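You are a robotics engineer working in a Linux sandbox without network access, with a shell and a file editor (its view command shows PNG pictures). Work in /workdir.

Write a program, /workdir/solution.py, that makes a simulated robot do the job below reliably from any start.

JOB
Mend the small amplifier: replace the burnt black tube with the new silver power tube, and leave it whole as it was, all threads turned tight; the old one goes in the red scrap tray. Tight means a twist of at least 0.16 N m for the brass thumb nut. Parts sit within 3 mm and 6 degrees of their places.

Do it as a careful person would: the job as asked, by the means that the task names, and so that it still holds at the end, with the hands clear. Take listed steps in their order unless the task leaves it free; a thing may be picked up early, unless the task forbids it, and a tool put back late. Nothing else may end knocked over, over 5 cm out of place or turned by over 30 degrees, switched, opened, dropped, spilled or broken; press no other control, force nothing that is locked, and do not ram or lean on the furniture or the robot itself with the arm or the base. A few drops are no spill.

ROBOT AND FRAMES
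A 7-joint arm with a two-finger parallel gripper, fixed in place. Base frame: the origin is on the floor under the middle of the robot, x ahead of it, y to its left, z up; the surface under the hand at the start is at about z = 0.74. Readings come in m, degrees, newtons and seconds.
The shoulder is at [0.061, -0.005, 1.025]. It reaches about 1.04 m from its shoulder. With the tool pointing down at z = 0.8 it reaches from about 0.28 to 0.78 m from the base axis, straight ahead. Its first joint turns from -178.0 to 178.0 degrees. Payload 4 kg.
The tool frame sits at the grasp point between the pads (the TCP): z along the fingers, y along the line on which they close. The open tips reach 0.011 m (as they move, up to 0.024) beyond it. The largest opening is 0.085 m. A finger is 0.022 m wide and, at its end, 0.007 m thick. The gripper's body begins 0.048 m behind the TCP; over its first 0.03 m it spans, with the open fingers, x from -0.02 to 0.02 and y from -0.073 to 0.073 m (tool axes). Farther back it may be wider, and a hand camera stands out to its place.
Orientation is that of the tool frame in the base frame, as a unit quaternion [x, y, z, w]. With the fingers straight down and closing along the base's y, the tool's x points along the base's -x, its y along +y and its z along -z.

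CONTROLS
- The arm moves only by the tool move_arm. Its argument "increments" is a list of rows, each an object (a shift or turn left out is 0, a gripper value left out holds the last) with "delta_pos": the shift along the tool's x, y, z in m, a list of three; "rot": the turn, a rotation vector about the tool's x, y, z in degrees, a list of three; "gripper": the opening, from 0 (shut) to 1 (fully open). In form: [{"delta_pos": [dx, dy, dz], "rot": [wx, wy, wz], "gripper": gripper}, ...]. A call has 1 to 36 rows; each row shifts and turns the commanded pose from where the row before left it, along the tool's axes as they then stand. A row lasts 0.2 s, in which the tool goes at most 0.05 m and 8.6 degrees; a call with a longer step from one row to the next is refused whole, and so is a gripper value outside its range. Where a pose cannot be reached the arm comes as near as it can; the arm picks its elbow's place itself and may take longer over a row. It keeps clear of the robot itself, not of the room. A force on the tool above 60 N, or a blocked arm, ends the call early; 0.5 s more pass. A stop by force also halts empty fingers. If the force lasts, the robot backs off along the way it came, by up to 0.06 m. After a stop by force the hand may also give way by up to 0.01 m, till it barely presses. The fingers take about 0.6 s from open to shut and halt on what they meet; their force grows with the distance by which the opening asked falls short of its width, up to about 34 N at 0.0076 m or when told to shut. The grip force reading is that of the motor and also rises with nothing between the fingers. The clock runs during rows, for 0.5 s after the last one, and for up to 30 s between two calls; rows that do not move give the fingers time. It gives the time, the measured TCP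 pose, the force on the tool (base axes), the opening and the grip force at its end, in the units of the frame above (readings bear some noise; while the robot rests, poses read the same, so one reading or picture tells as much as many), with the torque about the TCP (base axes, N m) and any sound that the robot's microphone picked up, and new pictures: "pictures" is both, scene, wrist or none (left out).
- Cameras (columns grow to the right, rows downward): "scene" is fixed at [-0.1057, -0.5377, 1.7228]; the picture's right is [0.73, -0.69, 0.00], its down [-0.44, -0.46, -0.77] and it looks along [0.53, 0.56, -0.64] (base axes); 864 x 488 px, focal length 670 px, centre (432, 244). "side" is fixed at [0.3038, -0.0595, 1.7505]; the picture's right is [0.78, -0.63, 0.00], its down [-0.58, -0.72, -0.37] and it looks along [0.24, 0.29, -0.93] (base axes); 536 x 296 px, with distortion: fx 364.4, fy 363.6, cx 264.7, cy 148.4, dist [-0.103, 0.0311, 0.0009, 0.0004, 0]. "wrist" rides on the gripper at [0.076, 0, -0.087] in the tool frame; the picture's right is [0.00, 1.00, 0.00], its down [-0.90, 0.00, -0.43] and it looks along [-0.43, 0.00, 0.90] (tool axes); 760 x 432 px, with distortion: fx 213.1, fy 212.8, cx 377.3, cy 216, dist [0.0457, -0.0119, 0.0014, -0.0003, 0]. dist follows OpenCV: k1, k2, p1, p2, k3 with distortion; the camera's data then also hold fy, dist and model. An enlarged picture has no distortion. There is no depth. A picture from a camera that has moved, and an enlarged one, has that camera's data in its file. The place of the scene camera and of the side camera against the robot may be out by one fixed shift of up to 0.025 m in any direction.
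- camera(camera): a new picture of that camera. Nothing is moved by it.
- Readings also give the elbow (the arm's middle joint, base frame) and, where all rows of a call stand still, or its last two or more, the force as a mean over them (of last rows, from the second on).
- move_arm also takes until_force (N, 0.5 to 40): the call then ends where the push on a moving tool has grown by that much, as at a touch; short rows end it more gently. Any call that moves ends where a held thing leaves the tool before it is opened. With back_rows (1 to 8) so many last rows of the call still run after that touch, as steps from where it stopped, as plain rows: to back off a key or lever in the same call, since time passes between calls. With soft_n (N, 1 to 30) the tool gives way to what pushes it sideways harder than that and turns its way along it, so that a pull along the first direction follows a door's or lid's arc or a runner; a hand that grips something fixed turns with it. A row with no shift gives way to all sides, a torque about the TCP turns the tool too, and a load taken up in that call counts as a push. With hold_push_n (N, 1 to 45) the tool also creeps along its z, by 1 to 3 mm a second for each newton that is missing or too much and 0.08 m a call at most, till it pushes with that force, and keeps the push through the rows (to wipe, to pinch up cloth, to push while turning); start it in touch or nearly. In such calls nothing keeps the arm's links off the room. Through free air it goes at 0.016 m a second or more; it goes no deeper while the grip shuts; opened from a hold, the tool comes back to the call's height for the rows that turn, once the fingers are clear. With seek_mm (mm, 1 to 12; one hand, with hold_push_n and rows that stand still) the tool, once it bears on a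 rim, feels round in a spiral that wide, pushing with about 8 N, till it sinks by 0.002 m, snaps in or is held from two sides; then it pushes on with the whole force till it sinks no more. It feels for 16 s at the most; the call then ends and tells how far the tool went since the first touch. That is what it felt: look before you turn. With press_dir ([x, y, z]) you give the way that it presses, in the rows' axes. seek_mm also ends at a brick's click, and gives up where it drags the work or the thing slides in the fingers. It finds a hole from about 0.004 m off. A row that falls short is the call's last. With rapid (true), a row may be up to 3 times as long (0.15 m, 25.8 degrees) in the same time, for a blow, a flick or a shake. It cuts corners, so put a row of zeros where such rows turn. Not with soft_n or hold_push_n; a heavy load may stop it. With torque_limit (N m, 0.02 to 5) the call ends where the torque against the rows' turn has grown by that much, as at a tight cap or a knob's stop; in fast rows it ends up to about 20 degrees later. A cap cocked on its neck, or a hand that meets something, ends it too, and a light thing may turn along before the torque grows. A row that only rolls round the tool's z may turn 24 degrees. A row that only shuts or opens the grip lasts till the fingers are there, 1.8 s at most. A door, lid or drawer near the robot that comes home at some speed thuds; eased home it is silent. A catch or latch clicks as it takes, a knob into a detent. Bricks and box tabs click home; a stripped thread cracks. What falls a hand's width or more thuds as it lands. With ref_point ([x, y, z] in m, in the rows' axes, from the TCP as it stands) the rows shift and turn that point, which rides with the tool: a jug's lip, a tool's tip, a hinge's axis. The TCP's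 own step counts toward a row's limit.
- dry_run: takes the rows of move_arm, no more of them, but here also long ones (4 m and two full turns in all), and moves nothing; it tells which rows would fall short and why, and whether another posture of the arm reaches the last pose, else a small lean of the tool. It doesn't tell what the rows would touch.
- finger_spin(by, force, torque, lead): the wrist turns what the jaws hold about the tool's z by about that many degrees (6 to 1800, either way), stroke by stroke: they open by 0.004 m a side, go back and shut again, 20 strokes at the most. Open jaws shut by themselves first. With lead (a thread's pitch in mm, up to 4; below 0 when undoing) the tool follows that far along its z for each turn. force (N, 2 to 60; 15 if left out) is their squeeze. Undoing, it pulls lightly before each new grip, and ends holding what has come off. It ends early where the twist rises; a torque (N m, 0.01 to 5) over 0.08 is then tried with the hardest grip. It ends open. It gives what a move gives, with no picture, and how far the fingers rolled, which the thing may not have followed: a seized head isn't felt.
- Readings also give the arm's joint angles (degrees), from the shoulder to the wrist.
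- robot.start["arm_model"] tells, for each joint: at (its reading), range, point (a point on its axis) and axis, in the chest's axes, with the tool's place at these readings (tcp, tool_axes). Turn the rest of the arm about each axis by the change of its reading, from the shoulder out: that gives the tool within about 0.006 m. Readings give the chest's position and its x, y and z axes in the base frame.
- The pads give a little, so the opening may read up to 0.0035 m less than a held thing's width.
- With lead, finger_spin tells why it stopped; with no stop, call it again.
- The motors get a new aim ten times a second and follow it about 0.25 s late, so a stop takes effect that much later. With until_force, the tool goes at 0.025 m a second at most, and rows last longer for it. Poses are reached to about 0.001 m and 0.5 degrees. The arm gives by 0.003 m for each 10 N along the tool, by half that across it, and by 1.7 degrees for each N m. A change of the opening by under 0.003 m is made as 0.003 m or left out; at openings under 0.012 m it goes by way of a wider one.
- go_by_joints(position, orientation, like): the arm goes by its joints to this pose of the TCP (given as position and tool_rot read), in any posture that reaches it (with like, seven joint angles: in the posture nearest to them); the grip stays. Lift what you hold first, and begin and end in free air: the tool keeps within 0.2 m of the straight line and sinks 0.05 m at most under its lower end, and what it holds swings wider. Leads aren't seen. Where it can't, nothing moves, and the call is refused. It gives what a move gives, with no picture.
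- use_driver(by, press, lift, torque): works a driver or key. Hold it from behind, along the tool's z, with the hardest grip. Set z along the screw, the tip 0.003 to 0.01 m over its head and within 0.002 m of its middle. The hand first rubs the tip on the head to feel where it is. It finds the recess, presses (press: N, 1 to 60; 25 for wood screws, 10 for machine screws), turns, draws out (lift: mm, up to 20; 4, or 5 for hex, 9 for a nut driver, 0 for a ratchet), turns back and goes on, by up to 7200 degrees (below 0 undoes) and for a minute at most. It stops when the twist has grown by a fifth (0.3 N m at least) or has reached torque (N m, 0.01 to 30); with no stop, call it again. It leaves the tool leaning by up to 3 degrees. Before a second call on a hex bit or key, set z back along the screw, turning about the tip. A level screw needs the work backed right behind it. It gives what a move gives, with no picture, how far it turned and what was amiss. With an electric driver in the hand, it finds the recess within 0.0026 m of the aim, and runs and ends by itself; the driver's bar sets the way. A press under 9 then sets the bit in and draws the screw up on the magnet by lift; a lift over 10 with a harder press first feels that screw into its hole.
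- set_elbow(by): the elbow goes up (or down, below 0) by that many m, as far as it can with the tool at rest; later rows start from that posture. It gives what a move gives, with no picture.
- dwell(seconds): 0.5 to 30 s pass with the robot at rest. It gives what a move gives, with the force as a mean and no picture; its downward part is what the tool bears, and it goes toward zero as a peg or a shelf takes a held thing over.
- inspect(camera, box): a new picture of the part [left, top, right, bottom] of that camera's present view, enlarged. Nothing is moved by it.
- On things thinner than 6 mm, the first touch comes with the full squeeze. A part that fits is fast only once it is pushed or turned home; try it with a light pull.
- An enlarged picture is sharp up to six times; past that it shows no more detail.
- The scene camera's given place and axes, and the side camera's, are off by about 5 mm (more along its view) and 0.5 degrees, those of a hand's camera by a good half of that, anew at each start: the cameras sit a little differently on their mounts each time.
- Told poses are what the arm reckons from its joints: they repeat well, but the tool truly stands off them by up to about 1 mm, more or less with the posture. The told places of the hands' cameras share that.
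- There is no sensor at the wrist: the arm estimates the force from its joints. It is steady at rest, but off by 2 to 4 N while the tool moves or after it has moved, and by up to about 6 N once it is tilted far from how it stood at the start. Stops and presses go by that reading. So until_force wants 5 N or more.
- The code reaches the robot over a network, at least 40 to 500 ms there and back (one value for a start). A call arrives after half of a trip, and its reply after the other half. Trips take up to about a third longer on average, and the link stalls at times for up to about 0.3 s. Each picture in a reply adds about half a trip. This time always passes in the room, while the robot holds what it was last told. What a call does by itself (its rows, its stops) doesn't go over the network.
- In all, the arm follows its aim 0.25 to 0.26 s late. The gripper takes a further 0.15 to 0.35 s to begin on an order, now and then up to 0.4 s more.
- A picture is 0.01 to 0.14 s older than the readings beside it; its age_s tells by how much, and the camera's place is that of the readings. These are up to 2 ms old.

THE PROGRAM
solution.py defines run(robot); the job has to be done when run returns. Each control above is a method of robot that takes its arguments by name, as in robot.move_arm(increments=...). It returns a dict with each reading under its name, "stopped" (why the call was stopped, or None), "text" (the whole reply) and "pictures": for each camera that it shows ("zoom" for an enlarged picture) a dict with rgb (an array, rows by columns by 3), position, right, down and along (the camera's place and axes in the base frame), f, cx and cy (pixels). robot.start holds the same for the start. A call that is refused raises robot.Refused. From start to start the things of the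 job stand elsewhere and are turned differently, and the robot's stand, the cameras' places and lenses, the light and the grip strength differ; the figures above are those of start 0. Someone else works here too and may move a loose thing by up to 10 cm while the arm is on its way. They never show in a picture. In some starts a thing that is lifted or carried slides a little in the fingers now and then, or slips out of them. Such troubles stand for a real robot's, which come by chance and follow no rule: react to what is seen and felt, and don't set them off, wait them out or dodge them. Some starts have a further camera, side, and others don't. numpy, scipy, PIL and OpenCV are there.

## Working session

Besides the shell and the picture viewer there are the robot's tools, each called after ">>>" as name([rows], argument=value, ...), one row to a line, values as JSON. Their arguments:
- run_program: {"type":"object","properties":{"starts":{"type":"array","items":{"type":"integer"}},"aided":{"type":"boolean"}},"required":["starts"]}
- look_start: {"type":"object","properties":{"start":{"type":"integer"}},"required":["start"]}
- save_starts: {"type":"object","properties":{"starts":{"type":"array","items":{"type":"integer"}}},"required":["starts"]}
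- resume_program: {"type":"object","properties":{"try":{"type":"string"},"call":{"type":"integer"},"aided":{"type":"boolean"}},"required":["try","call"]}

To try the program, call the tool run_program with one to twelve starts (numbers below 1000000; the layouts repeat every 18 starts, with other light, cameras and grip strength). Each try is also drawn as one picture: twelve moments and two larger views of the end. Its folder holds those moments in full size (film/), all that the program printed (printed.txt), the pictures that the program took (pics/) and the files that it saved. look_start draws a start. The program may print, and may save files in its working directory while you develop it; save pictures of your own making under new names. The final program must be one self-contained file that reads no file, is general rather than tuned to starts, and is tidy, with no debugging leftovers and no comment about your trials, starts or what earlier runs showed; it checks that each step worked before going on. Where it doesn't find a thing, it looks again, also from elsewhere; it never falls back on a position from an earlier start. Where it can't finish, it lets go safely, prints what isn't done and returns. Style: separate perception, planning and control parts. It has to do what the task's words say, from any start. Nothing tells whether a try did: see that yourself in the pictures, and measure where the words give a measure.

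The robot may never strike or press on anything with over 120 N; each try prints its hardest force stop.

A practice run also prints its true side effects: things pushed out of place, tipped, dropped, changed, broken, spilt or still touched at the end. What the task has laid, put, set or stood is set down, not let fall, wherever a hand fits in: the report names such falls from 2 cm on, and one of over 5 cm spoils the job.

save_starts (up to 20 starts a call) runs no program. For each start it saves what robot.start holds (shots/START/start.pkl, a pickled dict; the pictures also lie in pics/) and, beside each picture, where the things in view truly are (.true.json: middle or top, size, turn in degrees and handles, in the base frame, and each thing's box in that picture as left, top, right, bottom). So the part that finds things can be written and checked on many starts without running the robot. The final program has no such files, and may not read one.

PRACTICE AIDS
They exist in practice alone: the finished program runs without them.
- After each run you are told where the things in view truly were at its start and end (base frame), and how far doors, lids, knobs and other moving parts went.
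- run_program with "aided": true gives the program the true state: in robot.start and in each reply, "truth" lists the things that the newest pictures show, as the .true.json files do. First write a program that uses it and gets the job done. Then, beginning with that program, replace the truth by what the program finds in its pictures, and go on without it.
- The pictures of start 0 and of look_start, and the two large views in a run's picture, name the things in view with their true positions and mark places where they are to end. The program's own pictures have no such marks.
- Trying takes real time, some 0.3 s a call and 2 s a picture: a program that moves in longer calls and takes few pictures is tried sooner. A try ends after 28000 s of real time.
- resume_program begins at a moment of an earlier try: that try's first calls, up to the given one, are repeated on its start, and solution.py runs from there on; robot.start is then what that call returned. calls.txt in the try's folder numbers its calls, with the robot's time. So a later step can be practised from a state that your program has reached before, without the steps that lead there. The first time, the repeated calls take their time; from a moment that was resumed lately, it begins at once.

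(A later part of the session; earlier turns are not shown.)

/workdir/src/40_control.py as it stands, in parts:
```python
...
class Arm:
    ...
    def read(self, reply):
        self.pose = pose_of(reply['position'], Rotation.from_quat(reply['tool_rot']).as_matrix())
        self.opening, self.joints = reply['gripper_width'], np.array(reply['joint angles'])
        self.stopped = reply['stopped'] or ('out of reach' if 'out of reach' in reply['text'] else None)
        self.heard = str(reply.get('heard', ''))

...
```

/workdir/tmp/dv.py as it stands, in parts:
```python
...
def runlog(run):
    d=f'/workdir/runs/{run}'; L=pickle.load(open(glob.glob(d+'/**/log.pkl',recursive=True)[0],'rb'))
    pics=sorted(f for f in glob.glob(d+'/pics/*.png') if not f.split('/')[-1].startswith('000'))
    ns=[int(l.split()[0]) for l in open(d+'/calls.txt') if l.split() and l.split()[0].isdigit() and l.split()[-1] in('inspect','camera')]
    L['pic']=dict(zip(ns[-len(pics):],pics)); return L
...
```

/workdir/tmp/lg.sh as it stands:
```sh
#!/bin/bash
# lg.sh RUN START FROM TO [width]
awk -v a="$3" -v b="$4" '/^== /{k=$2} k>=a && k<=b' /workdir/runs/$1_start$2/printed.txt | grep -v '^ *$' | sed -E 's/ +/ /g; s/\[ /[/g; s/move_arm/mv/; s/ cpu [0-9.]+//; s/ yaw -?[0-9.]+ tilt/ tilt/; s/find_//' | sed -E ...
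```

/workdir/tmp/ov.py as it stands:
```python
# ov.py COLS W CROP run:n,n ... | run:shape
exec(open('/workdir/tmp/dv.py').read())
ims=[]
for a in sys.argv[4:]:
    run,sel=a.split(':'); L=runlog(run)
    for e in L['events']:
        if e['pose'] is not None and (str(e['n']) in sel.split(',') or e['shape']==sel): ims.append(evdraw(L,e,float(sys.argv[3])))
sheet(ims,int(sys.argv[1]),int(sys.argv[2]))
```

```bash
cd /workdir; cat src/30_planning.py; cat tmp/l.sh; cat tmp/dv.py | head -60
```

```text
# ======================================================================================
# Planning
# ======================================================================================

class Thing:
    """A loose thing. pose is None while its place is unknown; width is what the fingers read on it."""

    def __init__(self, name, shape, width=None):
        self.name, self.shape, self.width = name, shape, width
        self.pose = None
        self.skin = shape.skin()


class Kinematics:
    """The arm with its elbow up."""

    def __init__(self, start):
        model = start['arm_model']
        self.zero, self.limits = np.array(model['at']), np.array(model['range'])
        self.points, self.axes = np.array(model['point']), np.array(model['axis'])
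        self.tool = pose_of(model['tcp'], Rotation.from_matrix(np.array(model['tool_axes']).T).as_matrix())
        self.chest = pose_of(start['chest position'], np.array(start['chest axes']).T)
        self.shoulder = spot(self.chest, *self.points[0, :2], self.points[1, 2])
        self.wrist = np.linalg.norm(self.points[5] - self.tool[:3, 3])
        self.upper, self.fore = np.linalg.norm(np.diff(self.points[[1, 3, 5]], axis=0), axis=1)

    def forward(self, joints):
        pose, points, axes = self.chest, [], []
        for point, axis, angle in zip(self.points, self.axes, np.radians(joints - self.zero)):
            points.append(spot(pose, *point))
            axes.append(pose[:3, :3] @ axis)
            turn = cv2.Rodrigues(axis * angle)[0]
            pose = pose @ pose_of(point - turn @ point, turn)
        return pose @ self.tool, np.array(points), np.array(axes)

    def bearing(self, point):
        return np.degrees(np.arctan2(*(point - self.shoulder)[1::-1]))

    def heading(self, pose, roll=0.0):
        """A pose's heading, unwrapped so that the last joint is as near to roll as can be."""
        middle = self.bearing(pose[:3, 3]) - 180.0 + roll
        return middle + wrap(stance_of(pose)[0] - middle)

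    def slack(self, pose):
        """How much farther the wrist could be from the shoulder."""
        return self.upper + self.fore - np.linalg.norm(spot(pose, 0, 0, -self.wrist) - self.shoulder)

    def bend(self, pose):
        """The angle between the forearm and the tool."""
        line = spot(pose, 0, 0, -self.wrist) - self.shoulder
        length, level = np.linalg.norm(line), np.linalg.norm(line[:2])
        dip = np.arccos(min((self.fore ** 2 + length ** 2 - self.upper ** 2) / (2 * self.fore * length), 1)) - np.arctan2(line[2], level)
        return np.degrees(np.arccos(np.r_[line[:2] / level * np.cos(dip), -np.sin(dip)] @ pose[:3, 2]))

    def within_span(self, pose, spare=0.0):
        return self.slack(pose) > 0.01 + 0.003 * spare and self.bend(pose) < self.limits[5, 1] - 6 - spare

    def solve(self, pose):
        """Joint angles for a pose, or None where it is out of comfortable reach."""
        if not self.within_span(pose):
            return None
        bearing = self.bearing(spot(pose, 0, 0, -self.wrist))
        joints = np.array([bearing, 35, 0, 75, 0, 70, 180 + self.heading(pose) - bearing])
        for _ in range(40):
            reached, points, axes = self.forward(joints)
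            error = np.r_[pose[:3, 3] - reached[:3, 3], 0.3 * cv2.Rodrigues(pose[:3, :3] @ reached[:3, :3].T)[0].ravel()]
            jacobian = np.vstack([np.cross(axes, reached[:3, 3] - points).T, 0.3 * axes.T])[:, [0, 1, 3, 4, 5, 6]]
            change = np.linalg.solve(jacobian.T @ jacobian + 1e-5 * np.eye(6), jacobian.T @ error)
            joints += np.insert(np.degrees(change) * min(1.0, 0.4 / (np.abs(change).max() + 1e-9)), 2, 0.0)
            if np.linalg.norm(error) < 2e-4:
                room = np.minimum(joints - self.limits[:, 0], self.limits[:, 1] - joints)
                return joints if (room > (5, 5, 5, 5, 20, 5, 20)).all() else None
        return None


@functools.lru_cache(maxsize=64)
def hand_skin(opening):
    front, back = hand_parts(opening)
    return np.vstack([prism(*part, 0.007) for part in front] + [prism(*part, 0.02) for part in back])


class Block(NamedTuple):
    """An upright obstacle in the amplifier's frame. Its outline lies by radius around a rectangle."""
    middle: np.ndarray
    axes: np.ndarray
    half: np.ndarray
    radius: float
    top: float

    def distance(self, points):
        beyond = np.abs((points[:, :2] - self.middle) @ self.axes) - self.half
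        return np.linalg.norm(np.maximum(beyond, 0), axis=1) - self.radius


def block(x, y, top, radius=0.0):
    return Block(np.array([np.mean(x), np.mean(y)]), np.eye(2), np.array([np.ptp(x), np.ptp(y)]) / 2, radius, top)


def plane(top):
    return block((-2, 2), (-2, 2), top)


GROUND = [block(BOARD_X, BOARD_Y, 0.0), plane(-BOARD_THICKNESS)]
CHASSIS = ([block((-0.046, 0.105), (-0.115, 0.115), CHASSIS_TOP), block((-0.061, -0.04), (-0.02, 0.07), 0.038),
            block((0.058, 0.1), (-0.014, 0.102), 0.107), block((0.05, 0.06), (0.035, 0.095), 0.098),
            block((0.058, 0.1), (-0.094, -0.036), 0.097), block((0.05, 0.06), (-0.087, -0.043), 0.09)]
           + [block((0, 0), (y, y), top, radius) for y in (-STUD_Y, STUD_Y) for radius, top in ((0.005, 0.128), (0.003, STUD_TOP))])
# Room left for the bottles, the tool tray and the leaning card beyond the board's edges.
SURROUNDINGS = ([block((-0.16, 0.2), (0.275, 0.45), 0.1), block((-0.5, 0.5), (0.45, 0.8), 0.5), block((-0.18, 0.3), (-0.7, -0.318), 0.024)]
                + [block((0.17 + 0.55 * z, 0.5), (-0.25, 0.21), z + 0.03) for z in np.arange(0, 0.27, 0.03)])
LANES = block((-0.06, 0.06), (-0.3, 0.3), 0.2)      # where the hand leans to pull a tube: no place for the cage
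LOW_THINGS = plane(0.032)                           # the hand crosses above whatever may lie on the board


class Layout:
    """The amplifier's frame and the loose things, as a height map for the hand and its load."""

    def __init__(self, kinematics):
        self.kinematics, self.amplifier, self.things = kinematics, None, []

    def at(self, x, y, z, yaw=0.0, pitch=0.0):
        return self.amplifier @ frame((x, y, z), yaw, pitch)

    def tool_at(self, x, y, z, heading, lean=0.0):
        return self.amplifier @ tool_pose((x, y, z), heading, lean)

    def local(self, pose):
        return np.linalg.inv(self.amplifier) @ pose

    # ---- the height map ----

    def block_of(self, thing):
        pose = self.local(thing.pose)
        points, upright = carry(pose, corners(*thing.shape.bounds)), abs(pose[2, 0]) > 0.7
        if upright or not thing.shape.period:
            return Block(pose[:2, 3], np.eye(2), np.zeros(2), thing.shape.bounds[1][1], points[:, 2].max())
        axes = frame(yaw=yaw_of(pose))[:2, :2]
        return Block(points[:, :2].mean(axis=0), axes, np.ptp(points[:, :2] @ axes, axis=0) / 2, 0.0, points[:, 2].max())

    def blocks(self, without=None):
        return CHASSIS + SURROUNDINGS + [self.block_of(thing) for thing in self.things if thing.pose is not None and thing is not without]

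    def walls(self, tray):
        solid = self.block_of(tray)
        return [solid._replace(middle=solid.middle + solid.axes @ (side * (solid.half - 0.0015)), half=np.where(side, 0.0015, solid.half))
                for side in np.vstack([np.eye(2), -np.eye(2)])]

    def lift(self, pose, points, margin, blocks, floor=-1.0):
        """How far points that ride with a pose have to rise to be clear of all blocks by a margin (0 if they are).

        Blocks that end below floor need no margin above them.
        """
        points = carry(self.local(pose), points)
        points, lift = points[points[:, 2].argsort()], 0.0
        for obstacle in blocks:
            top = obstacle.top + (margin if obstacle.top > floor else 0.0)
            low = points[:np.searchsorted(points[:, 2], top - lift)]
            over = obstacle.distance(low) <= margin
            if over.any():
                lift = top - low[over.argmax(), 2]
        return lift

    def underside(self, thing, pose):
        """A level just above the lowest point of a thing."""
        return carry(self.local(pose), thing.skin)[:, 2].min() + 0.003

    def rests(self, thing, pose):
        """Whether a thing could lie like this, on something and within nothing else."""
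        local = self.local(pose)
        spine = carry(local, np.linspace(*thing.shape.bounds, 7)[1:-1] * (1, 0, 0))
        level = max(obstacle.top for obstacle in GROUND + self.blocks(without=thing) if obstacle.distance(spine).min() <= 0)
        return abs(local[2, 3] - thing.shape.rest - level) < BOARD_THICKNESS + 0.002

    def in_view(self, eye, thing, pose):
        """Whether nothing that is known hides a thing."""
        ray = np.linspace(spot(pose, *np.mean(thing.shape.bounds, axis=0)[:2], 0.004), eye, 80)
        return not self.lift(np.eye(4), ray, 0.0, self.blocks(without=thing))

    def settled(self, tube, pose):
        """How a tube lies at a spot on the board or over its edge: with its weight as low as can be."""
        middle, poses = spot(pose, TUBE_MIDDLE, 0, 0), []
        ground = [obstacle for obstacle in GROUND + CHASSIS if obstacle.top < self.local(pose)[2, 3]]
        for pitch in np.arange(-10, 10.1, 0.5):
            sunk = frame((*middle[:2], BENCH_LEVEL), yaw_of(pose), pitch)
            poses.append(raised(sunk, self.lift(sunk @ frame((-TUBE_MIDDLE, 0, 0)), tube.skin, 0.0, ground)))
        return min(poses, key=lambda lying: lying[2, 3]) @ frame((-TUBE_MIDDLE, 0, 0))

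    # ---- ways ----

    def path(self, start, roll, end, points, margin):
        """Poses from start to end: straight up, across at the least safe height, straight down.

        roll is the last joint's angle at the start. The hand stands upright for a wide turn.
        """
        stances = [(self.kinematics.heading(start, roll), stance_of(start)[1]), (self.kinematics.heading(end), stance_of(end)[1])]
        (first, _), (last, _) = stances
        if abs(last - first) > 45:
            stances[1:1] = [(first + np.sign(last - first) * 15, 0.0), (last - np.sign(last - first) * 15, 0.0)]
        turned = np.r_[0, np.cumsum(np.linalg.norm(np.diff(stances, axis=0), axis=1) + 1e-6)]
        count = int(max(np.linalg.norm((end - start)[:2, 3]) / 0.015, turned[-1] / 7)) + 1
        poses = [tool_pose((1 - share) * start[:3, 3] + share * end[:3, 3],
                           *(np.interp(share * turned[-1], turned, angles) for angles in zip(*stances)))
                 for share in np.linspace(0, 1, count + 1)]
        poses[0], poses[-1] = start, end
        for _ in range(3):
            poses = self.arched(poses, points, margin)
            if all(self.kinematics.within_span(pose) for pose in poses[1:-1]):
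                break
            poses[1:-1] = [self.within_reach(pose) for pose in poses[1:-1]]
        return [*poses, end]

    def arched(self, poses, points, margin):
        """Poses raised into one smooth arch that clears all blocks."""
        blocks = self.blocks() + [LOW_THINGS]
        needed = np.pad([pose[2, 3] + self.lift(pose, points, margin, blocks) for pose in poses], 2, mode='edge')
        needed = np.max([needed[k:k + len(poses)] for k in range(5)], axis=0)
        heights = np.minimum(np.maximum.accumulate(needed), np.maximum.accumulate(needed[::-1])[::-1])
        ramp = 0.012 * np.arange(len(poses))
        for order in (slice(None), slice(None, None, -1)):
            heights[order] = np.maximum.accumulate(heights[order] + ramp) - ramp
        return [raised(pose, height - pose[2, 3]) for pose, height in zip(poses, heights)]

    def within_reach(self, pose):
        """A pose drawn toward the robot as far as needed."""
        inward = -pose[:3, 3] * (1, 1, 0) / np.linalg.norm(pose[:2, 3])
        nearer = (shifted(pose, inward * distance) for distance in np.arange(0, 0.4, 0.004))
        return next((near for near in nearer if self.kinematics.within_span(near, 1.0)), pose)

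    # ---- grasps and places ----

    def fits(self, tool, opening, margin, blocks, floor=-1.0):
        """Whether the hand can come down to a pose from above."""
        return (self.kinematics.within_span(raised(tool, 0.03)) and not self.lift(tool, hand_skin(round(opening, 3)), margin, blocks, floor)
                and self.kinematics.solve(tool) is not None)

    def has_room(self, thing, grasp, opening, margin=0.0):
        return self.fits(thing.pose @ grasp, opening, margin, GROUND + self.blocks(without=thing), self.underside(thing, thing.pose))

    def grasp(self, thing, grasps):
        """The first of some grasps that has room and the opening for it; twice None if none has."""
        for spare, margin in ((0.016, 0.004), (0.011, 0.002), (0.007, 0.001)):
            for grasp in grasps:
                if self.has_room(thing, grasp, thing.width + spare, margin):
                    return grasp, thing.width + spare
        return None, None

    def is_free(self, thing, pose, grasps, margin):
        """Whether there is room at a pose for a thing and for the hand in each of some grasps."""
        floor = self.underside(thing, pose)
        blocks = [obstacle for obstacle in self.blocks(without=thing) if obstacle.top > floor]
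        return (not self.lift(pose, thing.skin, margin, blocks + [LANES] * (thing.shape is CAGE))
                and all(self.fits(pose @ grasp, thing.width + 0.02, 0.7 * margin, blocks) for grasp in grasps))

    def board_place(self, thing, grasps, wish, yaws):
        """A free place on the board, as near as can be to a wished (x, y)."""
        low, high = np.transpose([BOARD_X, BOARD_Y])
        spots = itertools.product(*(np.arange(a + 0.03, b, 0.02) for a, b in zip(low, high)), range(len(yaws)))
        spots = sorted(spots, key=lambda place: np.hypot(*np.subtract(place[:2], wish)) + 0.01 * place[2])
        for margin in (0.013, 0.006):
            for x, y, turn in spots:
                pose = self.at(x, y, thing.shape.rest, yaws[turn])
                extent = carry(self.local(pose), corners(*thing.shape.bounds))[:, :2]
                if (extent > low + 0.008).all() and (extent < high - 0.008).all() and self.is_free(thing, pose, grasps, margin):
                    return pose
        raise Trouble(f'there is no room on the board for the {thing.name}')

    def ledge_place(self, keeper, grip, side):
        """The keeper bar on a front corner of the chassis, with the end that is held over the edge; or None."""
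        grasp = np.linalg.inv(grip)
        for yaw in (-90, 90):
            pose = self.at(-0.028, side * 0.105, CHASSIS_TOP + KEEPER.rest, yaw - 10 * side)
            if side * self.local(pose @ grasp)[1, 3] > 0.13 and self.is_free(keeper, pose, [grasp], 0.004):
                return pose
        return None

    def socket_place(self, tube, grip, side):
        """A tube's pose in a socket, turned so that the leaning hand has room and is well within reach."""
        blocks, best = self.blocks(without=tube), []
        for swing in range(-25, 26, 5):
            pose = self.at(0, side * SOCKET_Y, SOCKET_TOP, swing - 90 * side, -90)
            tool = pose @ np.linalg.inv(grip)
            margin = next((m for m in (0.005, 0.003, 0.001) if self.fits(tool, tube.width + SOCKET_SPARE, m, blocks)), None)
            if margin and self.kinematics.within_span(raised(tool, 0.11)):
                best.append((abs(swing) - 4000 * margin + 1000 * max(0.05 - self.kinematics.slack(tool), 0), swing, pose))
        if not best:
            raise Trouble('the hand has no room at the socket')
        return min(best)[2]

    def tray_place(self, tube, grip, tray):
        """A pose for the held tube on the tray's floor, as nearly level and lengthwise as the hand allows."""
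        blocks, walls, opening = self.blocks(without=tray), self.walls(tray), round(tube.width + TRAY_SPARE, 3)
        floor = tray.pose[2, 3] - TRAY.rest + TRAY_FLOOR
        options = itertools.product((0, 180), range(-32, 33, 8), range(-24, 17, 8), (0, -0.005, 0.005), (0, -0.006, 0.006))
        options = sorted(options, key=lambda o: abs(o[1]) + 1.5 * abs(o[2] + 4) + 1000 * (abs(o[3]) + abs(o[4])))
        for margin in (0.008, 0.003):
            for end, swing, tilt, along, across in options:
                pose = tray.pose @ frame((along, across, 0), end + swing, tilt) @ frame(((SPIGOT - TUBE_LENGTH) / 2, 0, 0))
                pose = raised(pose, floor - carry(pose, tube.skin)[:, 2].min())
                tool = pose @ np.linalg.inv(grip)
                if (self.kinematics.within_span(tool) and not self.lift(pose, tube.skin, margin / 2, walls)
                        and not self.lift(tool, hand_skin(opening), margin / 8, walls) and self.fits(tool, opening, margin, blocks)):
                    return pose
        raise Trouble('the hand does not fit into the scrap tray')


def from_above(height, headings):
    return [tool_pose((0, 0, height), heading) for heading in headings]


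def on_tube(along, heading, lean, depth):
    """A tube between the finger tips, its axis by depth beyond the TCP."""
    return tool_pose((along, 0, 0), heading, lean) @ frame((0, 0, -depth))


def on_keeper(side):
    """The keeper bar deep between the fingers, by its end on one side of the amplifier."""
    return tool_pose((-side * 0.032, 0, 0.005), 90 - 90 * side)


# Grasps are tool poses in the thing's frame, the best first.
NUT_GRASP_HEIGHT = 0.0145
GRASPS = {NUT: from_above(NUT_GRASP_HEIGHT - 0.001, (0, 180, -90, 90, -45, 45, -135, 135)),
          CAGE: from_above(0.0, (0, 180)),
          KEEPER: [on_keeper(1), on_keeper(-1)] + from_above(0.017, (0, 180)),
          TUBE: [on_tube(along, heading, lean, depth) for depth in (0.012, 0.017) for lean in (0, 15, -15, 30, -30)
                 for along in (0.032, 0.044, 0.02, 0.052, 0.008, 0.058, 0.001) for heading in (0, 180)]}
SOCKET_GRASP = on_tube(TUBE_GRIP, 0, 35, 0.016)     # clears the stud when the tube stands in its socket
SOCKET_SPARE, TRAY_SPARE = 0.011, 0.005             # how much wider than a tube the fingers open there
#!/bin/bash
/workdir/tmp/lg.sh "$@" | sed -E 's/ Tz=[-0-9.]+ j=\[[^]]*\]?//; s/ t=[0-9]+//'
import json,glob,sys,time,pickle
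import numpy as np, cv2
np.set_printoptions(precision=2,suppress=True,linewidth=220)
for f in sorted(glob.glob('/workdir/src/[0-7]*.py')): exec(compile(open(f).read(),f,'exec'))
def data(path):
    c=json.load(open(path[:-4]+'.json')); c['rgb']=cv2.imread(path)[:,:,::-1].copy(); return c
def draw(pic,items,label='',crop=None,mask=True):
    im=pic.image.astype(np.uint8)[:,:,::-1].copy()
    im=(255*(im/255.)**0.7).astype(np.uint8)
    if mask:
        cs,_=cv2.findContours(pic.clear,cv2.RETR_LIST,cv2.CHAIN_APPROX_NONE); cv2.drawContours(im,cs,-1,(255,0,0),1)
    K=2; im=cv2.resize(im,None,fx=K,fy=K,interpolation=cv2.INTER_CUBIC); allp=[]
    for k,(sh,pose) in enumerate(items):
        px,_=pic.trace(pic.outline(sh,pose),pose); allp.append(px)
        for p in px: cv2.circle(im,tuple(int(v) for v in np.rint((p+.5)*K-.5)),2,[(0,255,0),(255,0,255),(0,255,255)][k%3],-1)
    if crop:
        p=np.vstack(allp)*K; c=(p.min(0)+p.max(0))/2; r=np.ptp(p,axis=0).max()*.5*crop+10
        M=np.array([[240/r,0,240-c[0]*240/r],[0,240/r,240-c[1]*240/r]]); im=cv2.warpAffine(im,M,(480,480),flags=cv2.INTER_AREA)
    for i,l in enumerate(label.split('\n')): cv2.putText(im,l,(4,16+18*i),0,0.55,(0,0,0),3); cv2.putText(im,l,(4,16+18*i),0,0.55,(0,255,255),1)
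    return im
def sheet(ims,cols,w,out='/workdir/tmp/a.png'):
    ims=[cv2.resize(i,(w,int(i.shape[0]*w/i.shape[1])),interpolation=cv2.INTER_AREA) for i in ims]
    H=max(i.shape[0] for i in ims); ims=[np.pad(i,((0,H-i.shape[0]),(0,0),(0,0))) for i in ims]
    while len(ims)%cols: ims.append(np.zeros_like(ims[0]))
    cv2.imwrite(out,np.vstack([np.hstack(ims[j:j+cols]) for j in range(0,len(ims),cols)]))
SH={s.name:s for s in (NUT,CAGE,KEEPER,TRAY,STAND,TUBE,STUD,LID)}
def runlog(run):
    d=f'/workdir/runs/{run}'; L=pickle.load(open(glob.glob(d+'/**/log.pkl',recursive=True)[0],'rb'))
    pics=sorted(f for f in glob.glob(d+'/pics/*.png') if not f.split('/')[-1].startswith('000'))
    ns=[int(l.split()[0]) for l in open(d+'/calls.txt') if l.split() and l.split()[0].isdigit() and l.split()[-1] in('inspect','camera')]
    L['pic']=dict(zip(ns[-len(pics):],pics)); return L
def evpic(L,e): return Picture(data(L['pic'][e['n']]),e['mount'],e['opening'])
def evdraw(L,e,crop=1.6,extra=()):
    return draw(evpic(L,e),[(SH[e['shape']],e['pose'])]+list(extra),f"{e['n']} {e['shape']} {e['score']:.2f}",crop)
```

```bash
cd /workdir; bash tmp/l.sh 016 26 8 9 170 | head -40
```

```text
== 8 put the black tube in the scrap tray (after call 175)
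 [176] mv 36 p=[-0.4 -39.9 184.1] h=89.8 l=-55.1 w=40.8 F=[-1.6 -3.1 -0.2] 
 [177] mv 1 p=[0. -38.3 178. ] h=89.8 l=-55.1 w=40.8 F=[-1.5 -1.8 1.3] 
 [178] mv 1 p=[0.2 -38.6 176.1] h=90.5 l=-55.1 w=40.8 F=[-0.3 -1.7 -0.3] 
 [179] mv 14 {9} p=[-0.2 -38.9 108.9] h=90.5 l=-55.2 w=40.8 F=[0.3 -3.5 1.2] 
 [180] mv 1 p=[-0.1 -38.8 110. ] h=90.0 l=-54.7 w=40.8 F=[-0.7 -2.1 0. ] 
 [181] mv 1 p=[-0.2 -38.9 110. ] h=90.0 l=-54.9 w=29.2 F=[-0.4 -2.4 -0.6] 
 [182] mv 6 {35} p=[0.4 -39.1 133.8] h=90.1 l=-54.8 w=29.2 F=[-1.1 -2.1 -1. ] HEARD pop
 [183] mv 19 p=[60.6 -191.9 113.6] h=90.1 l=27.0 w=29.2 F=[-0.3 -1.7 -0.7] 
 <184> near scrap tray s=1.20 [60.7 -215.1 30. ] yaw 90.1 el 0.0 moved [-8.6 -0.2 0. 0. 0. -0.1] TRUE d=[1.1 -4.5 -1.9] tilt 0
 [185] set_elbow 0 {'by': 0.3} p=[60.7 -191.9 113.6] h=90.1 l=26.8 w=29.2 F=[-0.8 0. -0.3] 
 [186] mv 3 p=[60.6 -200.5 113.3] h=90.0 l=27.2 w=29.2 F=[-0.1 1. 0.7] 
 <187> near scrap tray s=1.01 [60.4 -209.2 30. ] yaw 91.1 el 0.0 moved [5.9 0.3 0. 0. 0. 1. ] TRUE d=[0.8 1.4 -1.9] tilt 0
 [188] mv 3 p=[60.1 -194.8 113.4] h=91.1 l=27.6 w=29.2 F=[0.5 1.4 -1.4] 
 <189> near scrap tray s=1.07 [61.2 -215.2 30. ] yaw 90.1 el 0.0 moved [-6. -0.7 0. 0. 0. -1. ] TRUE d=[1.6 -4.6 -1.9] tilt 0
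 [190] mv 3 p=[61.7 -200.3 113.2] h=90.1 l=27.2 w=29.2 F=[-0.3 -0.8 -0.9] 
 <191> near scrap tray s=0.96 [61. -208.7 30. ] yaw 90.1 el 0.0 moved [6.5 0.2 0. 0. 0. -0.1] TRUE d=[1.4 1.9 -1.9] tilt 0
put the black tube in the scrap tray: the scrap tray does not stay in one place
 [192] dwell 0 p=[61.7 -200.3 113.3] h=90.1 l=27.2 w=29.2 F=[-0.4 -0.7 -0.9] 
 [193] mv 3 p=[60.9 -194.3 114.3] h=90.1 l=27.2 w=29.2 F=[-0.4 0.8 -1.7] 
 <194> near scrap tray s=1.15 [61.1 -215.2 30. ] yaw 90.1 el 0.0 moved [-6.5 -0.1 0. 0. 0. 0. ] TRUE d=[1.5 -4.7 -1.9] tilt 0
 [195] mv 3 p=[61.3 -200.7 113.6] h=90.2 l=27.2 w=29.2 F=[0. -1.3 -1.4] 
 <196> near scrap tray s=1.00 [61. -208.5 30. ] yaw 90.1 el 0.0 moved [6.7 0.1 0. 0. 0. -0. ] TRUE d=[1.4 2. -1.9] tilt 0
 [197] mv 3 p=[60.3 -194.5 113.7] h=90.1 l=27.7 w=29.2 F=[-0.4 -1.4 -1.7] 
 <198> near scrap tray s=1.09 [60.9 -215.1 30. ] yaw 90.1 el 0.0 moved [-6.5 0.1 0. 0. 0. 0. ] TRUE d=[1.3 -4.5 -1.9] tilt 0
 [199] mv 3 p=[61.5 -200.4 113.3] h=89.6 l=27.2 w=29.2 F=[-1.6 -1.6 -0.3] 
 <200> near scrap tray s=1.00 [60.9 -208.4 30. ] yaw 90.1 el 0.0 moved [6.6 0. 0. 0. 0. -0.1] TRUE d=[1.3 2.1 -1.9] tilt 0
put the black tube in the scrap tray: the scrap tray does not stay in one place
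 [201] dwell 0 p=[61.3 -200.5 113. ] h=89.6 l=27.2 w=29.2 F=[-1.1 -1.2 -0.7] 
 [202] mv 3 p=[60.6 -193.9 113.7] h=90.2 l=27.1 w=29.2 F=[0. -0.8 -0.8] 
 <203> near scrap tray s=1.17 [60.9 -215.2 30. ] yaw 90.1 el 0.0 moved [-6.8 0. 0. 0. 0. 0. ] TRUE d=[1.3 -4.6 -1.9] tilt 0
 [204] mv 3 p=[61.2 -201.1 113.7] h=90.1 l=27.3 w=29.2 F=[-1. -0.9 -0.8] 
 <205> near scrap tray s=0.90 [61.2 -209.5 30. ] yaw 90.1 el 0.0 moved [5.7 -0.3 0. 0. 0. -0. ] TRUE d=[1.6 1. -1.9] tilt 0
 [206] mv 3 p=[60.2 -194.7 113.8] h=90.0 l=27.4 w=29.2 F=[-1.7 -0.7 -0.4] 
 <207> near scrap tray s=1.11 [60.9 -215.2 30. ] yaw 90.0 el 0.0 moved [-5.7 0.2 0. 0. 0. -0.1] TRUE d=[1.3 -4.7 -1.9] tilt 0
 [208] mv 3 p=[62.1 -200.4 113.7] h=90.1 l=27.1 w=29.2 F=[-0.9 -1.2 -2.1] 
 <209> near scrap tray s=0.96 [61.1 -208.4 30. ] yaw 90.0 el 0.0 moved [6.8 -0.2 0. 0. 0. -0. ] TRUE d=[1.5 2.2 -1.9] tilt 0
put the black tube in the scrap tray: the scrap tray does not stay in one place
 [210] dwell 0 p=[62.2 -200.4 113.6] h=90.1 l=27.1 w=29.2 F=[-0.9 -1.3 -2.1] 
 [211] mv 3 p=[60.4 -193.9 113.5] h=90.1 l=27.1 w=29.2 F=[-1. -0.6 -1.6] 
```

```bash
cd /workdir; python3 tmp/ov.py 3 480 1.5 016_start26:184,187,189; python3 - <<'EOF'
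exec(open('/workdir/tmp/dv.py').read())
L=runlog('016_start26')
for e in L['events']:
    if e['shape']=='scrap tray' and e['n']<186: print(e['n'],e['f'],round(e['score'],2),(np.linalg.inv(e['amp'])@e['pose'])[:3,3]*1000)
print([t for t in L['events'][-1]['truth'] if 'tray' in t['name'] or 'scrap' in t['name']])
EOF
```

```text
19 find_around 1.46 [  60.52 -206.48   30.  ]
184 find_near 1.2 [  60.73 -215.08   30.  ]
[{'name': 'scrap', 'top': [0.643, -0.336, 0.751], 'size': [0.104, 0.069], 'yaw': -90.0}, {'name': 'red scrap tray', 'centre': [0.643, -0.336, 0.762], 'size': [0.11, 0.075, 0.03], 'yaw': -90.0, 'tilt': 0, 'foot_top_z': [0.747, 0.777]}]
```

View /workdir/tmp/a.png

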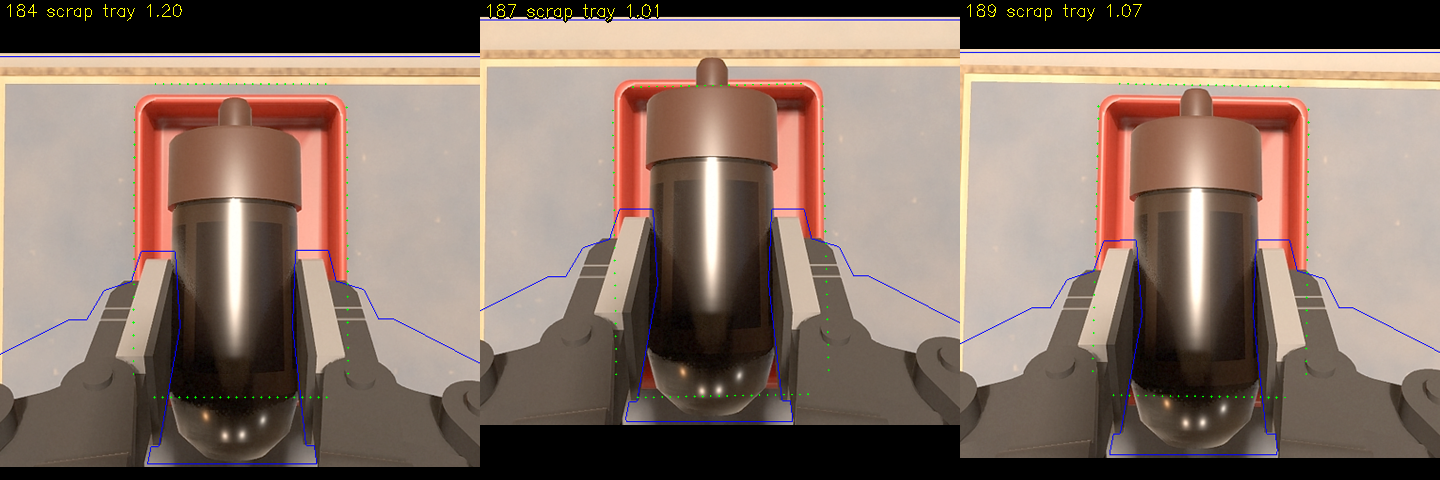

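```bash
cd /workdir; bash tmp/l.sh 016 11 9 10 200 | cut -c1-210 | head -90
```

```text
== 9 fit the silver tube (after call 193)
 [194] mv 11 p=[-110.9 -246.4 67.9] h=125.9 l=-1.4 w=45.9 F=[0.6 -1. -0.5] 
 <195> near tube s=1.09 [-133.6 -224.3 16.1] yaw -53.0 el -1.5 moved [0.9 -6.2 -0. 0. 0. 0.9] TRUE d=[0.8 0.5 -0.2] tilt 92
 <195> near tube s=1.10 [-133.6 -224.3 16.1] yaw -53.0 el -1.5 moved [0.1 0. 0. 0. 0. -0. ] TRUE d=[0.9 0.5 -0.2] tilt 92
 [196] mv 4 p=[-113.8 -249.9 67.4] h=127.0 l=-1.6 w=45.9 F=[1.7 -0.4 -1.1] 
 <197> near tube s=1.10 [-133.3 -224.4 16.1] yaw -53.3 el -1.5 moved [0.2 0.2 0. 0. 0. -0.3] TRUE d=[1. 0.4 -0.2] tilt 92
 <197> near tube s=1.08 [-133.3 -224.4 16.1] yaw -53.3 el -1.5 moved [0. -0. 0. -0. -0. 0.] TRUE d=[1. 0.4 -0.2] tilt 92
 [198] mv 1 p=[-114.4 -249.6 61.5] h=127.0 l=-1.4 w=45.9 F=[1. -0.7 -0.7] 
 [199] mv 1 p=[-113.4 -250.6 58.9] h=127.0 l=-1.4 w=45.9 F=[1. -0.2 -0.7] 
 [200] mv 7 {9} p=[-114. -249.7 26.2] h=126.6 l=-1.5 w=45.9 F=[-0.5 -0.6 0.8] 
 [201] mv 1 p=[-114. -250.1 26.9] h=126.6 l=-1.5 w=45.9 F=[-0.6 -0.7 0.9] 
 [202] mv 1 p=[-114.3 -250.6 27.1] h=126.7 l=-1.6 w=28.9 F=[-0.6 -1.1 0.4] 
 [203] mv 3 {18} p=[-114. -250.4 37.2] h=126.7 l=-1.6 w=28.9 F=[0.1 -1.1 -1.9] 
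 <204> in_fingers tube s=0.92 [-132.2 -225.5 27.5] yaw -52.5 el -1.6 moved [1.4 0.3 1.1 -0. 0. 0.9] TRUE d=[1.8 -1.2 1.1] tilt 91
 [205] mv 16 p=[-132.7 -131. 46.2] h=44.4 l=-0.1 w=28.9 F=[-0.1 -0.2 0.4] 
 <206> in_fingers tube s=0.91 [-109.2 -108.7 35.7] yaw -134.8 el -0.1 moved [-1.9 0.3 0. 0. -0. -0. ] TRUE d=[-0.1 -0.8 1.1] tilt 90
 [207] mv 1 p=[-133. -132. 43.7] h=43.9 l=-0.1 w=28.9 F=[0. -0.2 1.2] 
 [208] mv 2 {8} p=[-133. -131.9 36.1] h=43.9 l=-0.1 w=28.9 F=[-0.4 -0.9 1.1] 
 [209] mv 9 {5.5} p=[-133.2 -132.3 27.6] h=43.9 l=-0.1 w=28.9 F=[0. -0.6 1.9] STOP8
 [210] mv 1 p=[-133.1 -132.4 27.6] h=43.9 l=-0.1 w=44.0 F=[0. -1.2 1.2] 
 [211] mv 34 p=[-142.4 -142.2 69.1] h=-135.3 l=34.6 w=44.0 F=[1.8 -0.2 0.6] 
 [212] set_elbow 0 {'by': 0.3} p=[-141.8 -141.1 68.5] h=-135.3 l=34.7 w=44.0 F=[1.1 0.3 0.1] 
 <213> near tube s=1.05 [-102.5 -116.6 16. ] yaw -131.3 el 0.0 moved [-0.7 10. 0. 0. 0. 3.7] TRUE d=[0.1 2.1 0.5] tilt 92
 <213> near tube s=1.27 [-98.4 -120.3 16.1] yaw -137.2 el -1.5 moved [0.1 5.5 0. -0. 0. -5.9] TRUE d=[2.1 0.5 -0.2] tilt 92
 [214] mv 4 p=[-132. -151.7 68.4] h=-137.1 l=36.4 w=35.9 F=[1.5 0.1 0.8] 
 <215> near tube s=1.25 [-98.6 -120.2 16.1] yaw -137.1 el -1.5 moved [0. -0.2 0. -0. -0. 0.1] TRUE d=[1.9 0.6 -0.2] tilt 92
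 <215> near tube s=1.25 [-98.6 -120.2 16.1] yaw -137.1 el -1.5 moved [-0. 0. 0. -0. 0. -0.] TRUE d=[1.9 0.6 -0.2] tilt 92
 [216] mv 1 p=[-131.5 -151.2 61.9] h=-136.9 l=37.0 w=35.9 F=[1.2 -0.5 1.7] 
 [217] mv 1 p=[-131.5 -150.5 59.8] h=-137.1 l=36.5 w=35.9 F=[1.2 -0.8 1.5] 
 [218] mv 7 {9} p=[-131.9 -150.2 27.3] h=-137.1 l=36.4 w=35.9 F=[1.9 0.3 0.2] 
 [219] mv 1 p=[-132. -150.8 27.7] h=-137.0 l=36.4 w=35.9 F=[2.1 0.2 0.4] 
 [220] mv 1 p=[-131.7 -151.1 27.7] h=-137.0 l=36.4 w=29.2 F=[2. 0.5 -0.1] 
 [221] mv 3 {18} p=[-132. -151.2 38.2] h=-137.0 l=36.4 w=29.2 F=[2.2 0. -2.5] 
 <222> in_fingers tube s=1.23 [-98.2 -120.6 26.6] yaw -137.3 el -1.5 moved [-0.3 0.7 0. -0. 0. -0.3] TRUE d=[1.6 1. 0.3] tilt 92
 [223] mv 33 p=[-0.1 -39.8 219.9] h=90.1 l=-55.4 w=29.2 F=[1.8 0.4 2.4] 
 <224> in_fingers tube s=0.82 [1.2 -26.8 175. ] yaw -162.7 el 89.2 moved [0.4 -2. 0. -0. 0. 0.9] TRUE d=[1. -0.2 -2. ] tilt 0
 [225] mv 1 p=[-0.7 -38.9 218.7] h=90.1 l=-55.2 w=29.2 F=[1.9 -0.2 2. ] 
 [226] mv 17 {8} p=[0.4 -38.7 137.2] h=90.1 l=-55.2 w=29.2 F=[1.8 -0.2 2.5] 
 [227] mv 1 p=[-0.2 -39.8 135.8] h=89.6 l=-55.2 w=29.2 F=[2.1 -0.4 2.3] 
 [228] mv 1 p=[-0.6 -39.2 134.7] h=90.2 l=-55.1 w=29.2 F=[2.7 -0.5 1.6] 
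 [229] mv 1 p=[-0.4 -39. 132.1] h=90.0 l=-55.2 w=29.2 F=[2.3 -0.4 2.3] 
 [230] mv 5 {5} p=[-0.8 -38.7 123.3] h=90.0 l=-55.2 w=29.2 F=[1.6 -0.3 3.4] 
 [231] mv 15 p=[0.2 -39.8 107.8] h=91.8 l=-56.4 w=29.2 F=[3.3 -2.6 6.3] 
 [232] mv 8 {7} p=[-0.1 -40.2 111.1] h=91.8 l=-56.1 w=29.2 F=[3.8 -2.3 -1.3] 
fit the silver tube: the silver tube did not go home
 [233] dwell 0 p=[-0.1 -40.3 111.1] h=91.6 l=-56.1 w=29.2 F=[3.8 -2.3 -1.1] 
 [234] mv 19 p=[-64.9 -77.9 180.3] h=137.9 l=-0.6 w=29.2 F=[0.7 -1. -1.2] 
 [235] mv 18 p=[-142.2 -122.8 50.1] h=-135.5 l=34.9 w=29.2 F=[1.4 -0.2 0.6] 
 <236> in_fingers tube s=1.22 [-109.9 -91.4 37.3] yaw -135.5 el -0.0 moved [-0.1 1.6 0. 0. -0. -0.7] TRUE d=[1. 0.5 0.8] tilt 90
 [237] mv 1 p=[-142.5 -121.5 45.1] h=-135.0 l=35.0 w=29.2 F=[1.7 0.1 0.7] 
 [238] mv 2 {8} p=[-142.5 -121.6 36.9] h=-135.0 l=34.9 w=29.2 F=[1.5 0.5 0.4] 
 [239] mv 9 {5.5} p=[-142.1 -122.1 28.5] h=-134.9 l=35.0 w=29.2 F=[1.8 -0.5 1.4] STOP8
 [240] mv 1 p=[-142.1 -122.1 28.5] h=-134.9 l=35.0 w=43.5 F=[1.9 -0.3 0.9] 
 [241] mv 5 p=[-142.1 -121.2 68.6] h=-134.9 l=34.9 w=46.7 F=[1.8 -0.8 -0.1] 
 <242> near tube s=1.26 [-115. -87. 16.] yaw -134.0 el 0.0 moved [1.4 -5.6 0. 0. 0. 1. ] TRUE d=[0.7 0.1 0.5] tilt 92
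 <242> near tube s=1.24 [-114.7 -86.8 16.1] yaw -134.0 el -1.5 moved [-0.4 0. 0. -0. 0. 0. ] TRUE d=[0.9 0.3 -0.2] tilt 92
 [243] mv 4 p=[-146.7 -119.4 68.2] h=-134.4 l=36.3 w=46.7 F=[2.4 -1.1 0.7] 
 <244> near tube s=1.25 [-114.7 -86.5 16.1] yaw -134.0 el -1.5 moved [-0.2 -0.2 0. -0. 0. 0. ] TRUE d=[0.9 0.6 -0.2] tilt 92
 <244> near tube s=1.25 [-114.7 -86.5 16.1] yaw -134.0 el -1.5 moved [-0. 0. 0. 0. 0. -0.] TRUE d=[0.9 0.6 -0.2] tilt 92
 [245] mv 1 p=[-145.8 -118.9 61.8] h=-133.8 l=36.3 w=46.7 F=[1.2 -0.4 0.5] 
 [246] mv 1 p=[-146.2 -119.7 59.9] h=-133.8 l=36.8 w=46.7 F=[1.7 -0.2 -0.2] 
 [247] mv 7 {9} p=[-145.4 -119.3 27.6] h=-133.7 l=36.8 w=46.7 F=[2.7 0.4 0.8] 
 [248] mv 1 p=[-145.4 -119.5 28. ] h=-133.8 l=36.8 w=46.7 F=[2.7 0.3 0.8] 
 [249] mv 1 p=[-146.6 -119.2 27.7] h=-133.8 l=36.6 w=28.9 F=[2.9 0.4 0.6] 
 [250] mv 3 {18} p=[-146.2 -119.2 38.4] h=-133.8 l=36.5 w=28.9 F=[1.8 1.2 -2. ] 
 <251> in_fingers tube s=1.20 [-114.3 -86.3 26.2] yaw -134.0 el -1.1 moved [-0.9 0.3 0. -0. -0. -0.2] TRUE d=[1.4 0.7 0.1] tilt 91
 [252] mv 33 p=[-0.6 -39.5 219.3] h=89.7 l=-54.8 w=28.9 F=[1.7 0.2 1.4] 
 <253> in_fingers tube s=0.86 [0.9 -26.3 174.9] yaw -175.1 el 88.9 moved [1.1 -1.5 0. 0. -0. 0.9] TRUE d=[1.2 -0.4 -0.2] tilt 0
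 [254] mv 1 p=[-0.1 -38.7 217.9] h=90.0 l=-54.7 w=28.9 F=[1.4 0.2 0.9] 
 [255] mv 17 {8} p=[-0.1 -38.7 136.2] h=90.0 l=-54.7 w=28.9 F=[1.3 0.4 1.5] 
 [256] mv 1 p=[0.1 -38.8 135.2] h=90.0 l=-54.7 w=28.9 F=[1.1 0.2 1.4] 
 [257] mv 1 p=[-0.1 -39.1 134. ] h=89.9 l=-54.3 w=28.9 F=[1.1 0.3 1.1] 
 [258] mv 1 p=[-0.1 -38.7 131.5] h=90.1 l=-54.3 w=28.9 F=[1.3 0.9 1.3] 
 [259] mv 5 {5} p=[-0.5 -39.4 123.6] h=89.9 l=-54.3 w=28.9 F=[2.3 2. 1.6] 
 [260] mv 15 p=[1.2 -40. 108.6] h=91.7 l=-55.1 w=28.9 F=[2.5 0. 7.5] 
 [261] mv 8 {7} p=[1.1 -39.8 110.4] h=91.6 l=-54.8 w=28.9 F=[3.9 0.1 -2.3] 
fit the silver tube: the silver tube did not go home
 [262] dwell 0 p=[1.1 -39.8 110.6] h=91.6 l=-54.8 w=28.9 F=[3.9 0.2 -2.2] 
 [263] mv 19 p=[-63.4 -76.7 156.6] h=138.3 l=-0.4 w=28.9 F=[0.9 -1.3 0.7] 
 [264] mv 18 p=[-142.5 -122.4 51.1] h=-136.2 l=35.0 w=28.9 F=[0.8 0.3 0.5] 
 <265> in_fingers tube s=1.20 [-109.1 -91. 37.7] yaw -136.1 el 0.3 moved [-1.4 1.7 0. -0. 0. -0.6] TRUE d=[2.3 0.4 0.4] tilt 90
 [266] mv 1 p=[-143.1 -122. 46.6] h=-134.8 l=35.2 w=28.9 F=[1.4 -0.4 0.5] 
 [267] mv 2 {8} p=[-142.6 -121.8 38.2] h=-134.8 l=35.2 w=28.9 F=[1.1 0.5 1.1] 
 [268] mv 9 {5.5} p=[-143. -122. 28.3] h=-134.7 l=35.4 w=28.9 F=[1.9 -0.8 2. ] STOP8
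 [269] mv 1 p=[-142.9 -121.9 28.3] h=-134.7 l=35.4 w=43.2 F=[2.3 -0.9 1.5] 
 [270] mv 5 p=[-141.6 -121.8 69.5] h=-135.3 l=35.0 w=46.4 F=[1.4 -0.3 0.3] 
 <271> near tube s=1.25 [-112.7 -88.5 16. ] yaw -135.1 el 0.0 moved [0.9 -3. 0. 0. 0. -0.1] TRUE d=[1.1 0.4 0.5] tilt 92
 <271> near tube s=1.24 [-112.5 -88.3 16.1] yaw -135.1 el -1.5 moved [-0.4 0. 0. 0. 0. -0. ] TRUE d=[1.4 0.7 -0.2] tilt 92
 [272] mv 1 p=[-144.3 -120.4 61.7] h=-134.8 l=36.1 w=46.4 F=[1.6 -0.2 0.9] 
 [273] mv 1 p=[-144.6 -120.2 59.3] h=-134.9 l=36.6 w=46.4 F=[1.1 0.1 1.3] 
```

```bash
cd /workdir; cat src/90_dev.py | head -75; cat tmp/lg.sh; ls runs/016_start11; grep -n "^ \[231\]" -A3 runs/016_start11/printed.txt | cut -c1-900
```

```text
# ---------------- development only ----------------
import pickle, time, base64, zlib, traceback
np.set_printoptions(precision=1, suppress=True, linewidth=250)
DEV = dict(stop_after=99, state=None, truth=True)
#CONFIG
LOG = dict(events=[], calls=0, pics=0, job=None, truth=[], clock=0)
SHAPES = {s.name: s for s in (NUT, CAGE, KEEPER, TRAY, STAND, TUBE, STUD, LID)}

def _loc(p):
    L = LOG['job'].layout
    q = L.local(p) if L.amplifier is not None else p
    return q
def _fmt(p):
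    q = _loc(p); return f"{q[:3, 3] * 1000} yaw {yaw_of(q):.1f} el {np.degrees(np.arcsin(np.clip(q[2, 0], -1, 1))):.1f}"

def _watch(truth):
    j = LOG['job']; seen = LOG.setdefault('seen', {}); tool = j.arm.pose
    for t in truth:
        if 'centre' not in t: continue
        c = np.array(t['centre']); inhand = spot(np.linalg.inv(tool), *c)
        if j.held and TN[j.held.shape.name] in t['name'] and np.linalg.norm(inhand) < 0.07 and ('cage' in t['name']) == (j.held.shape is CAGE) and ('keeper' in t['name']) == (j.held.shape is KEEPER):
            last = LOG.get('inhand')
            if last and last[0] is j.held and np.linalg.norm(inhand - last[1]) > 0.0025:
                print('    !!SLIDE', t['name'], (inhand - last[1]) * 1000, 'now', inhand * 1000, 'tilt', t.get('tilt'), 'yaw', t['yaw']); LOG.setdefault('notes', []).append(f"slide {j.held.name}@{LOG['calls']}")
            LOG['inhand'] = (j.held, inhand); seen.pop(t['name'], None)
        else:
            old = seen.setdefault(t['name'], [])
            if old and 'nut' not in t['name'] and len(old) >= (2 if 'silver' in t['name'] and LOG['step'] > 5 else 1) and min(np.linalg.norm(c - o) for o in old) > 0.015:
                print('    !!MOVED', t['name'], _loc(frame(c))[:3, 3] * 1000, 'was', [_loc(frame(o))[:3, 3] * 1000 for o in old]); LOG.setdefault('notes', []).append(f"moved {t['name'][-10:]}@{LOG['calls']}")
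            old[:] = [o for o in old if np.linalg.norm(c - o) > 0.015] + [c]
    if not j.held: LOG['inhand'] = None

class Spy:
    def __init__(s, r): s.r = r; s.start = r.start; s.Refused = r.Refused
    def __getattr__(s, name):
        def call(**kw):
            LOG['calls'] += 1
            rep = getattr(s.r, name)(**kw)
            LOG['clock'] = rep.get('clock', LOG['clock'])
            if 'truth' in rep and name in ('inspect', 'camera'): LOG['truth'] = rep['truth']; _watch(rep['truth'])
            if name in ('inspect', 'camera'):
                for d in rep['pictures'].values(): d['n'] = LOG['calls']
            else:
                p = pose_of(rep['position'], Rotation.from_quat(rep['tool_rot']).as_matrix()); q = _loc(p); h, l = stance_of(q)
                o = {k: v for k, v in kw.items() if k in ('until_force', 'torque', 'by')}
                print(f"  [{LOG['calls']}] {name[:9]} {len(kw.get('increments', []))} {o or ''} t={rep['clock']:.0f} p={q[:3, 3] * 1000} h={h:.1f} l={l:.1f} w={rep['gripper_width'] * 1000:.1f} F={np.array(rep['force'])} Tz={rep['wrist_torque'][2]} j={np.array(rep['joint angles']).astype(int)}",
                      ('STOP ' + str(rep['stopped'])[:110]) if rep['stopped'] else '', ('HEARD ' + str(rep['heard'])) if rep.get('heard') else '')
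                for l in rep['text'].split('\n'):
                    if name != 'set_elbow' and ('short' in l or 'reach' in l or 'left' in l or 'slip' in l): print('      TEXT', l[:300])
                if name == 'finger_spin': print('      ', rep['text'].split('\n')[0][:300], [l[:200] for l in rep['text'].split('\n') if 'roll' in l])
            return rep
        return call

_pinit = Picture.__init__
def _init(self, data, mount=np.eye(4), opening=None):
    _pinit(self, data, mount, opening); self.n = data.get('n', 0); self.mount = mount; self.opening = opening
Picture.__init__ = _init
TN = {'nut': 'nut', 'cage': 'cage', 'keeper bar': 'keeper', 'tube': 'tube', 'scrap tray': 'scrap tray', 'cage with its nuts': 'cage'}
def _truth(shape, pose):
    c = spot(pose, *np.mean(shape.bounds, axis=0)) if shape.bounds else spot(pose, 0, 0, 0.096 - NUT_TOP)
    T = [t for t in LOG['truth'] if shape.name in TN and TN[shape.name] in t['name'] and 'centre' in t and not (shape.name == 'tube' and 'cage' in t['name'])]
    if not T: return ''
    t = min(T, key=lambda t: np.linalg.norm(t['centre'] - c))
    return f" TRUE d={_loc(frame(c))[:3, 3] * 1000 - _loc(frame(t['centre']))[:3, 3] * 1000} yaw {t['yaw']} tilt {t.get('tilt')}"
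def _wrap(name):
    f = globals()[name]
    def g(picture, shape, *a, **k):
        t0 = time.process_time(); pose, score = f(picture, shape, *a, **k)
        extra = f" moved {step_between(a[0], pose) * [1e3, 1e3, 1e3, 1, 1, 1]}" if name != 'find_around' else ''
        print(f"    <{picture.n}> {name} {shape.name} s={score:.2f} " + ('' if pose is None else _fmt(pose) + extra + _truth(shape, pose)) + f" cpu {time.process_time() - t0:.1f}")
        LOG['events'].append(dict(f=name, n=picture.n, shape=shape.name, args=[x for x in a if not callable(x)], pose=pose, score=score, mount=picture.mount, opening=picture.opening,
                                  truth=LOG['truth'], amp=LOG['job'].layout.amplifier, tool=LOG['job'].arm.pose, step=LOG.get('step')))
        return pose, score
#!/bin/bash
# lg.sh RUN START FROM TO [width]
awk -v a="$3" -v b="$4" '/^== /{k=$2} k>=a && k<=b' /workdir/runs/$1_start$2/printed.txt | grep -v '^ *$' | sed -E 's/ +/ /g; s/\[ /[/g; s/move_arm/mv/; s/ cpu [0-9.]+//; s/ yaw -?[0-9.]+ tilt/ tilt/; s/find_//' | sed -E "s/STOP stopped in row ([0-9]+).*/STOP\1/; s/.until_force.: //" | grep -v "as far as the arm can: row 1$" | cut -c1-${5:-230}
calls.txt
film
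film.png
log.pkl
pics
printed.txt
solution.py
```

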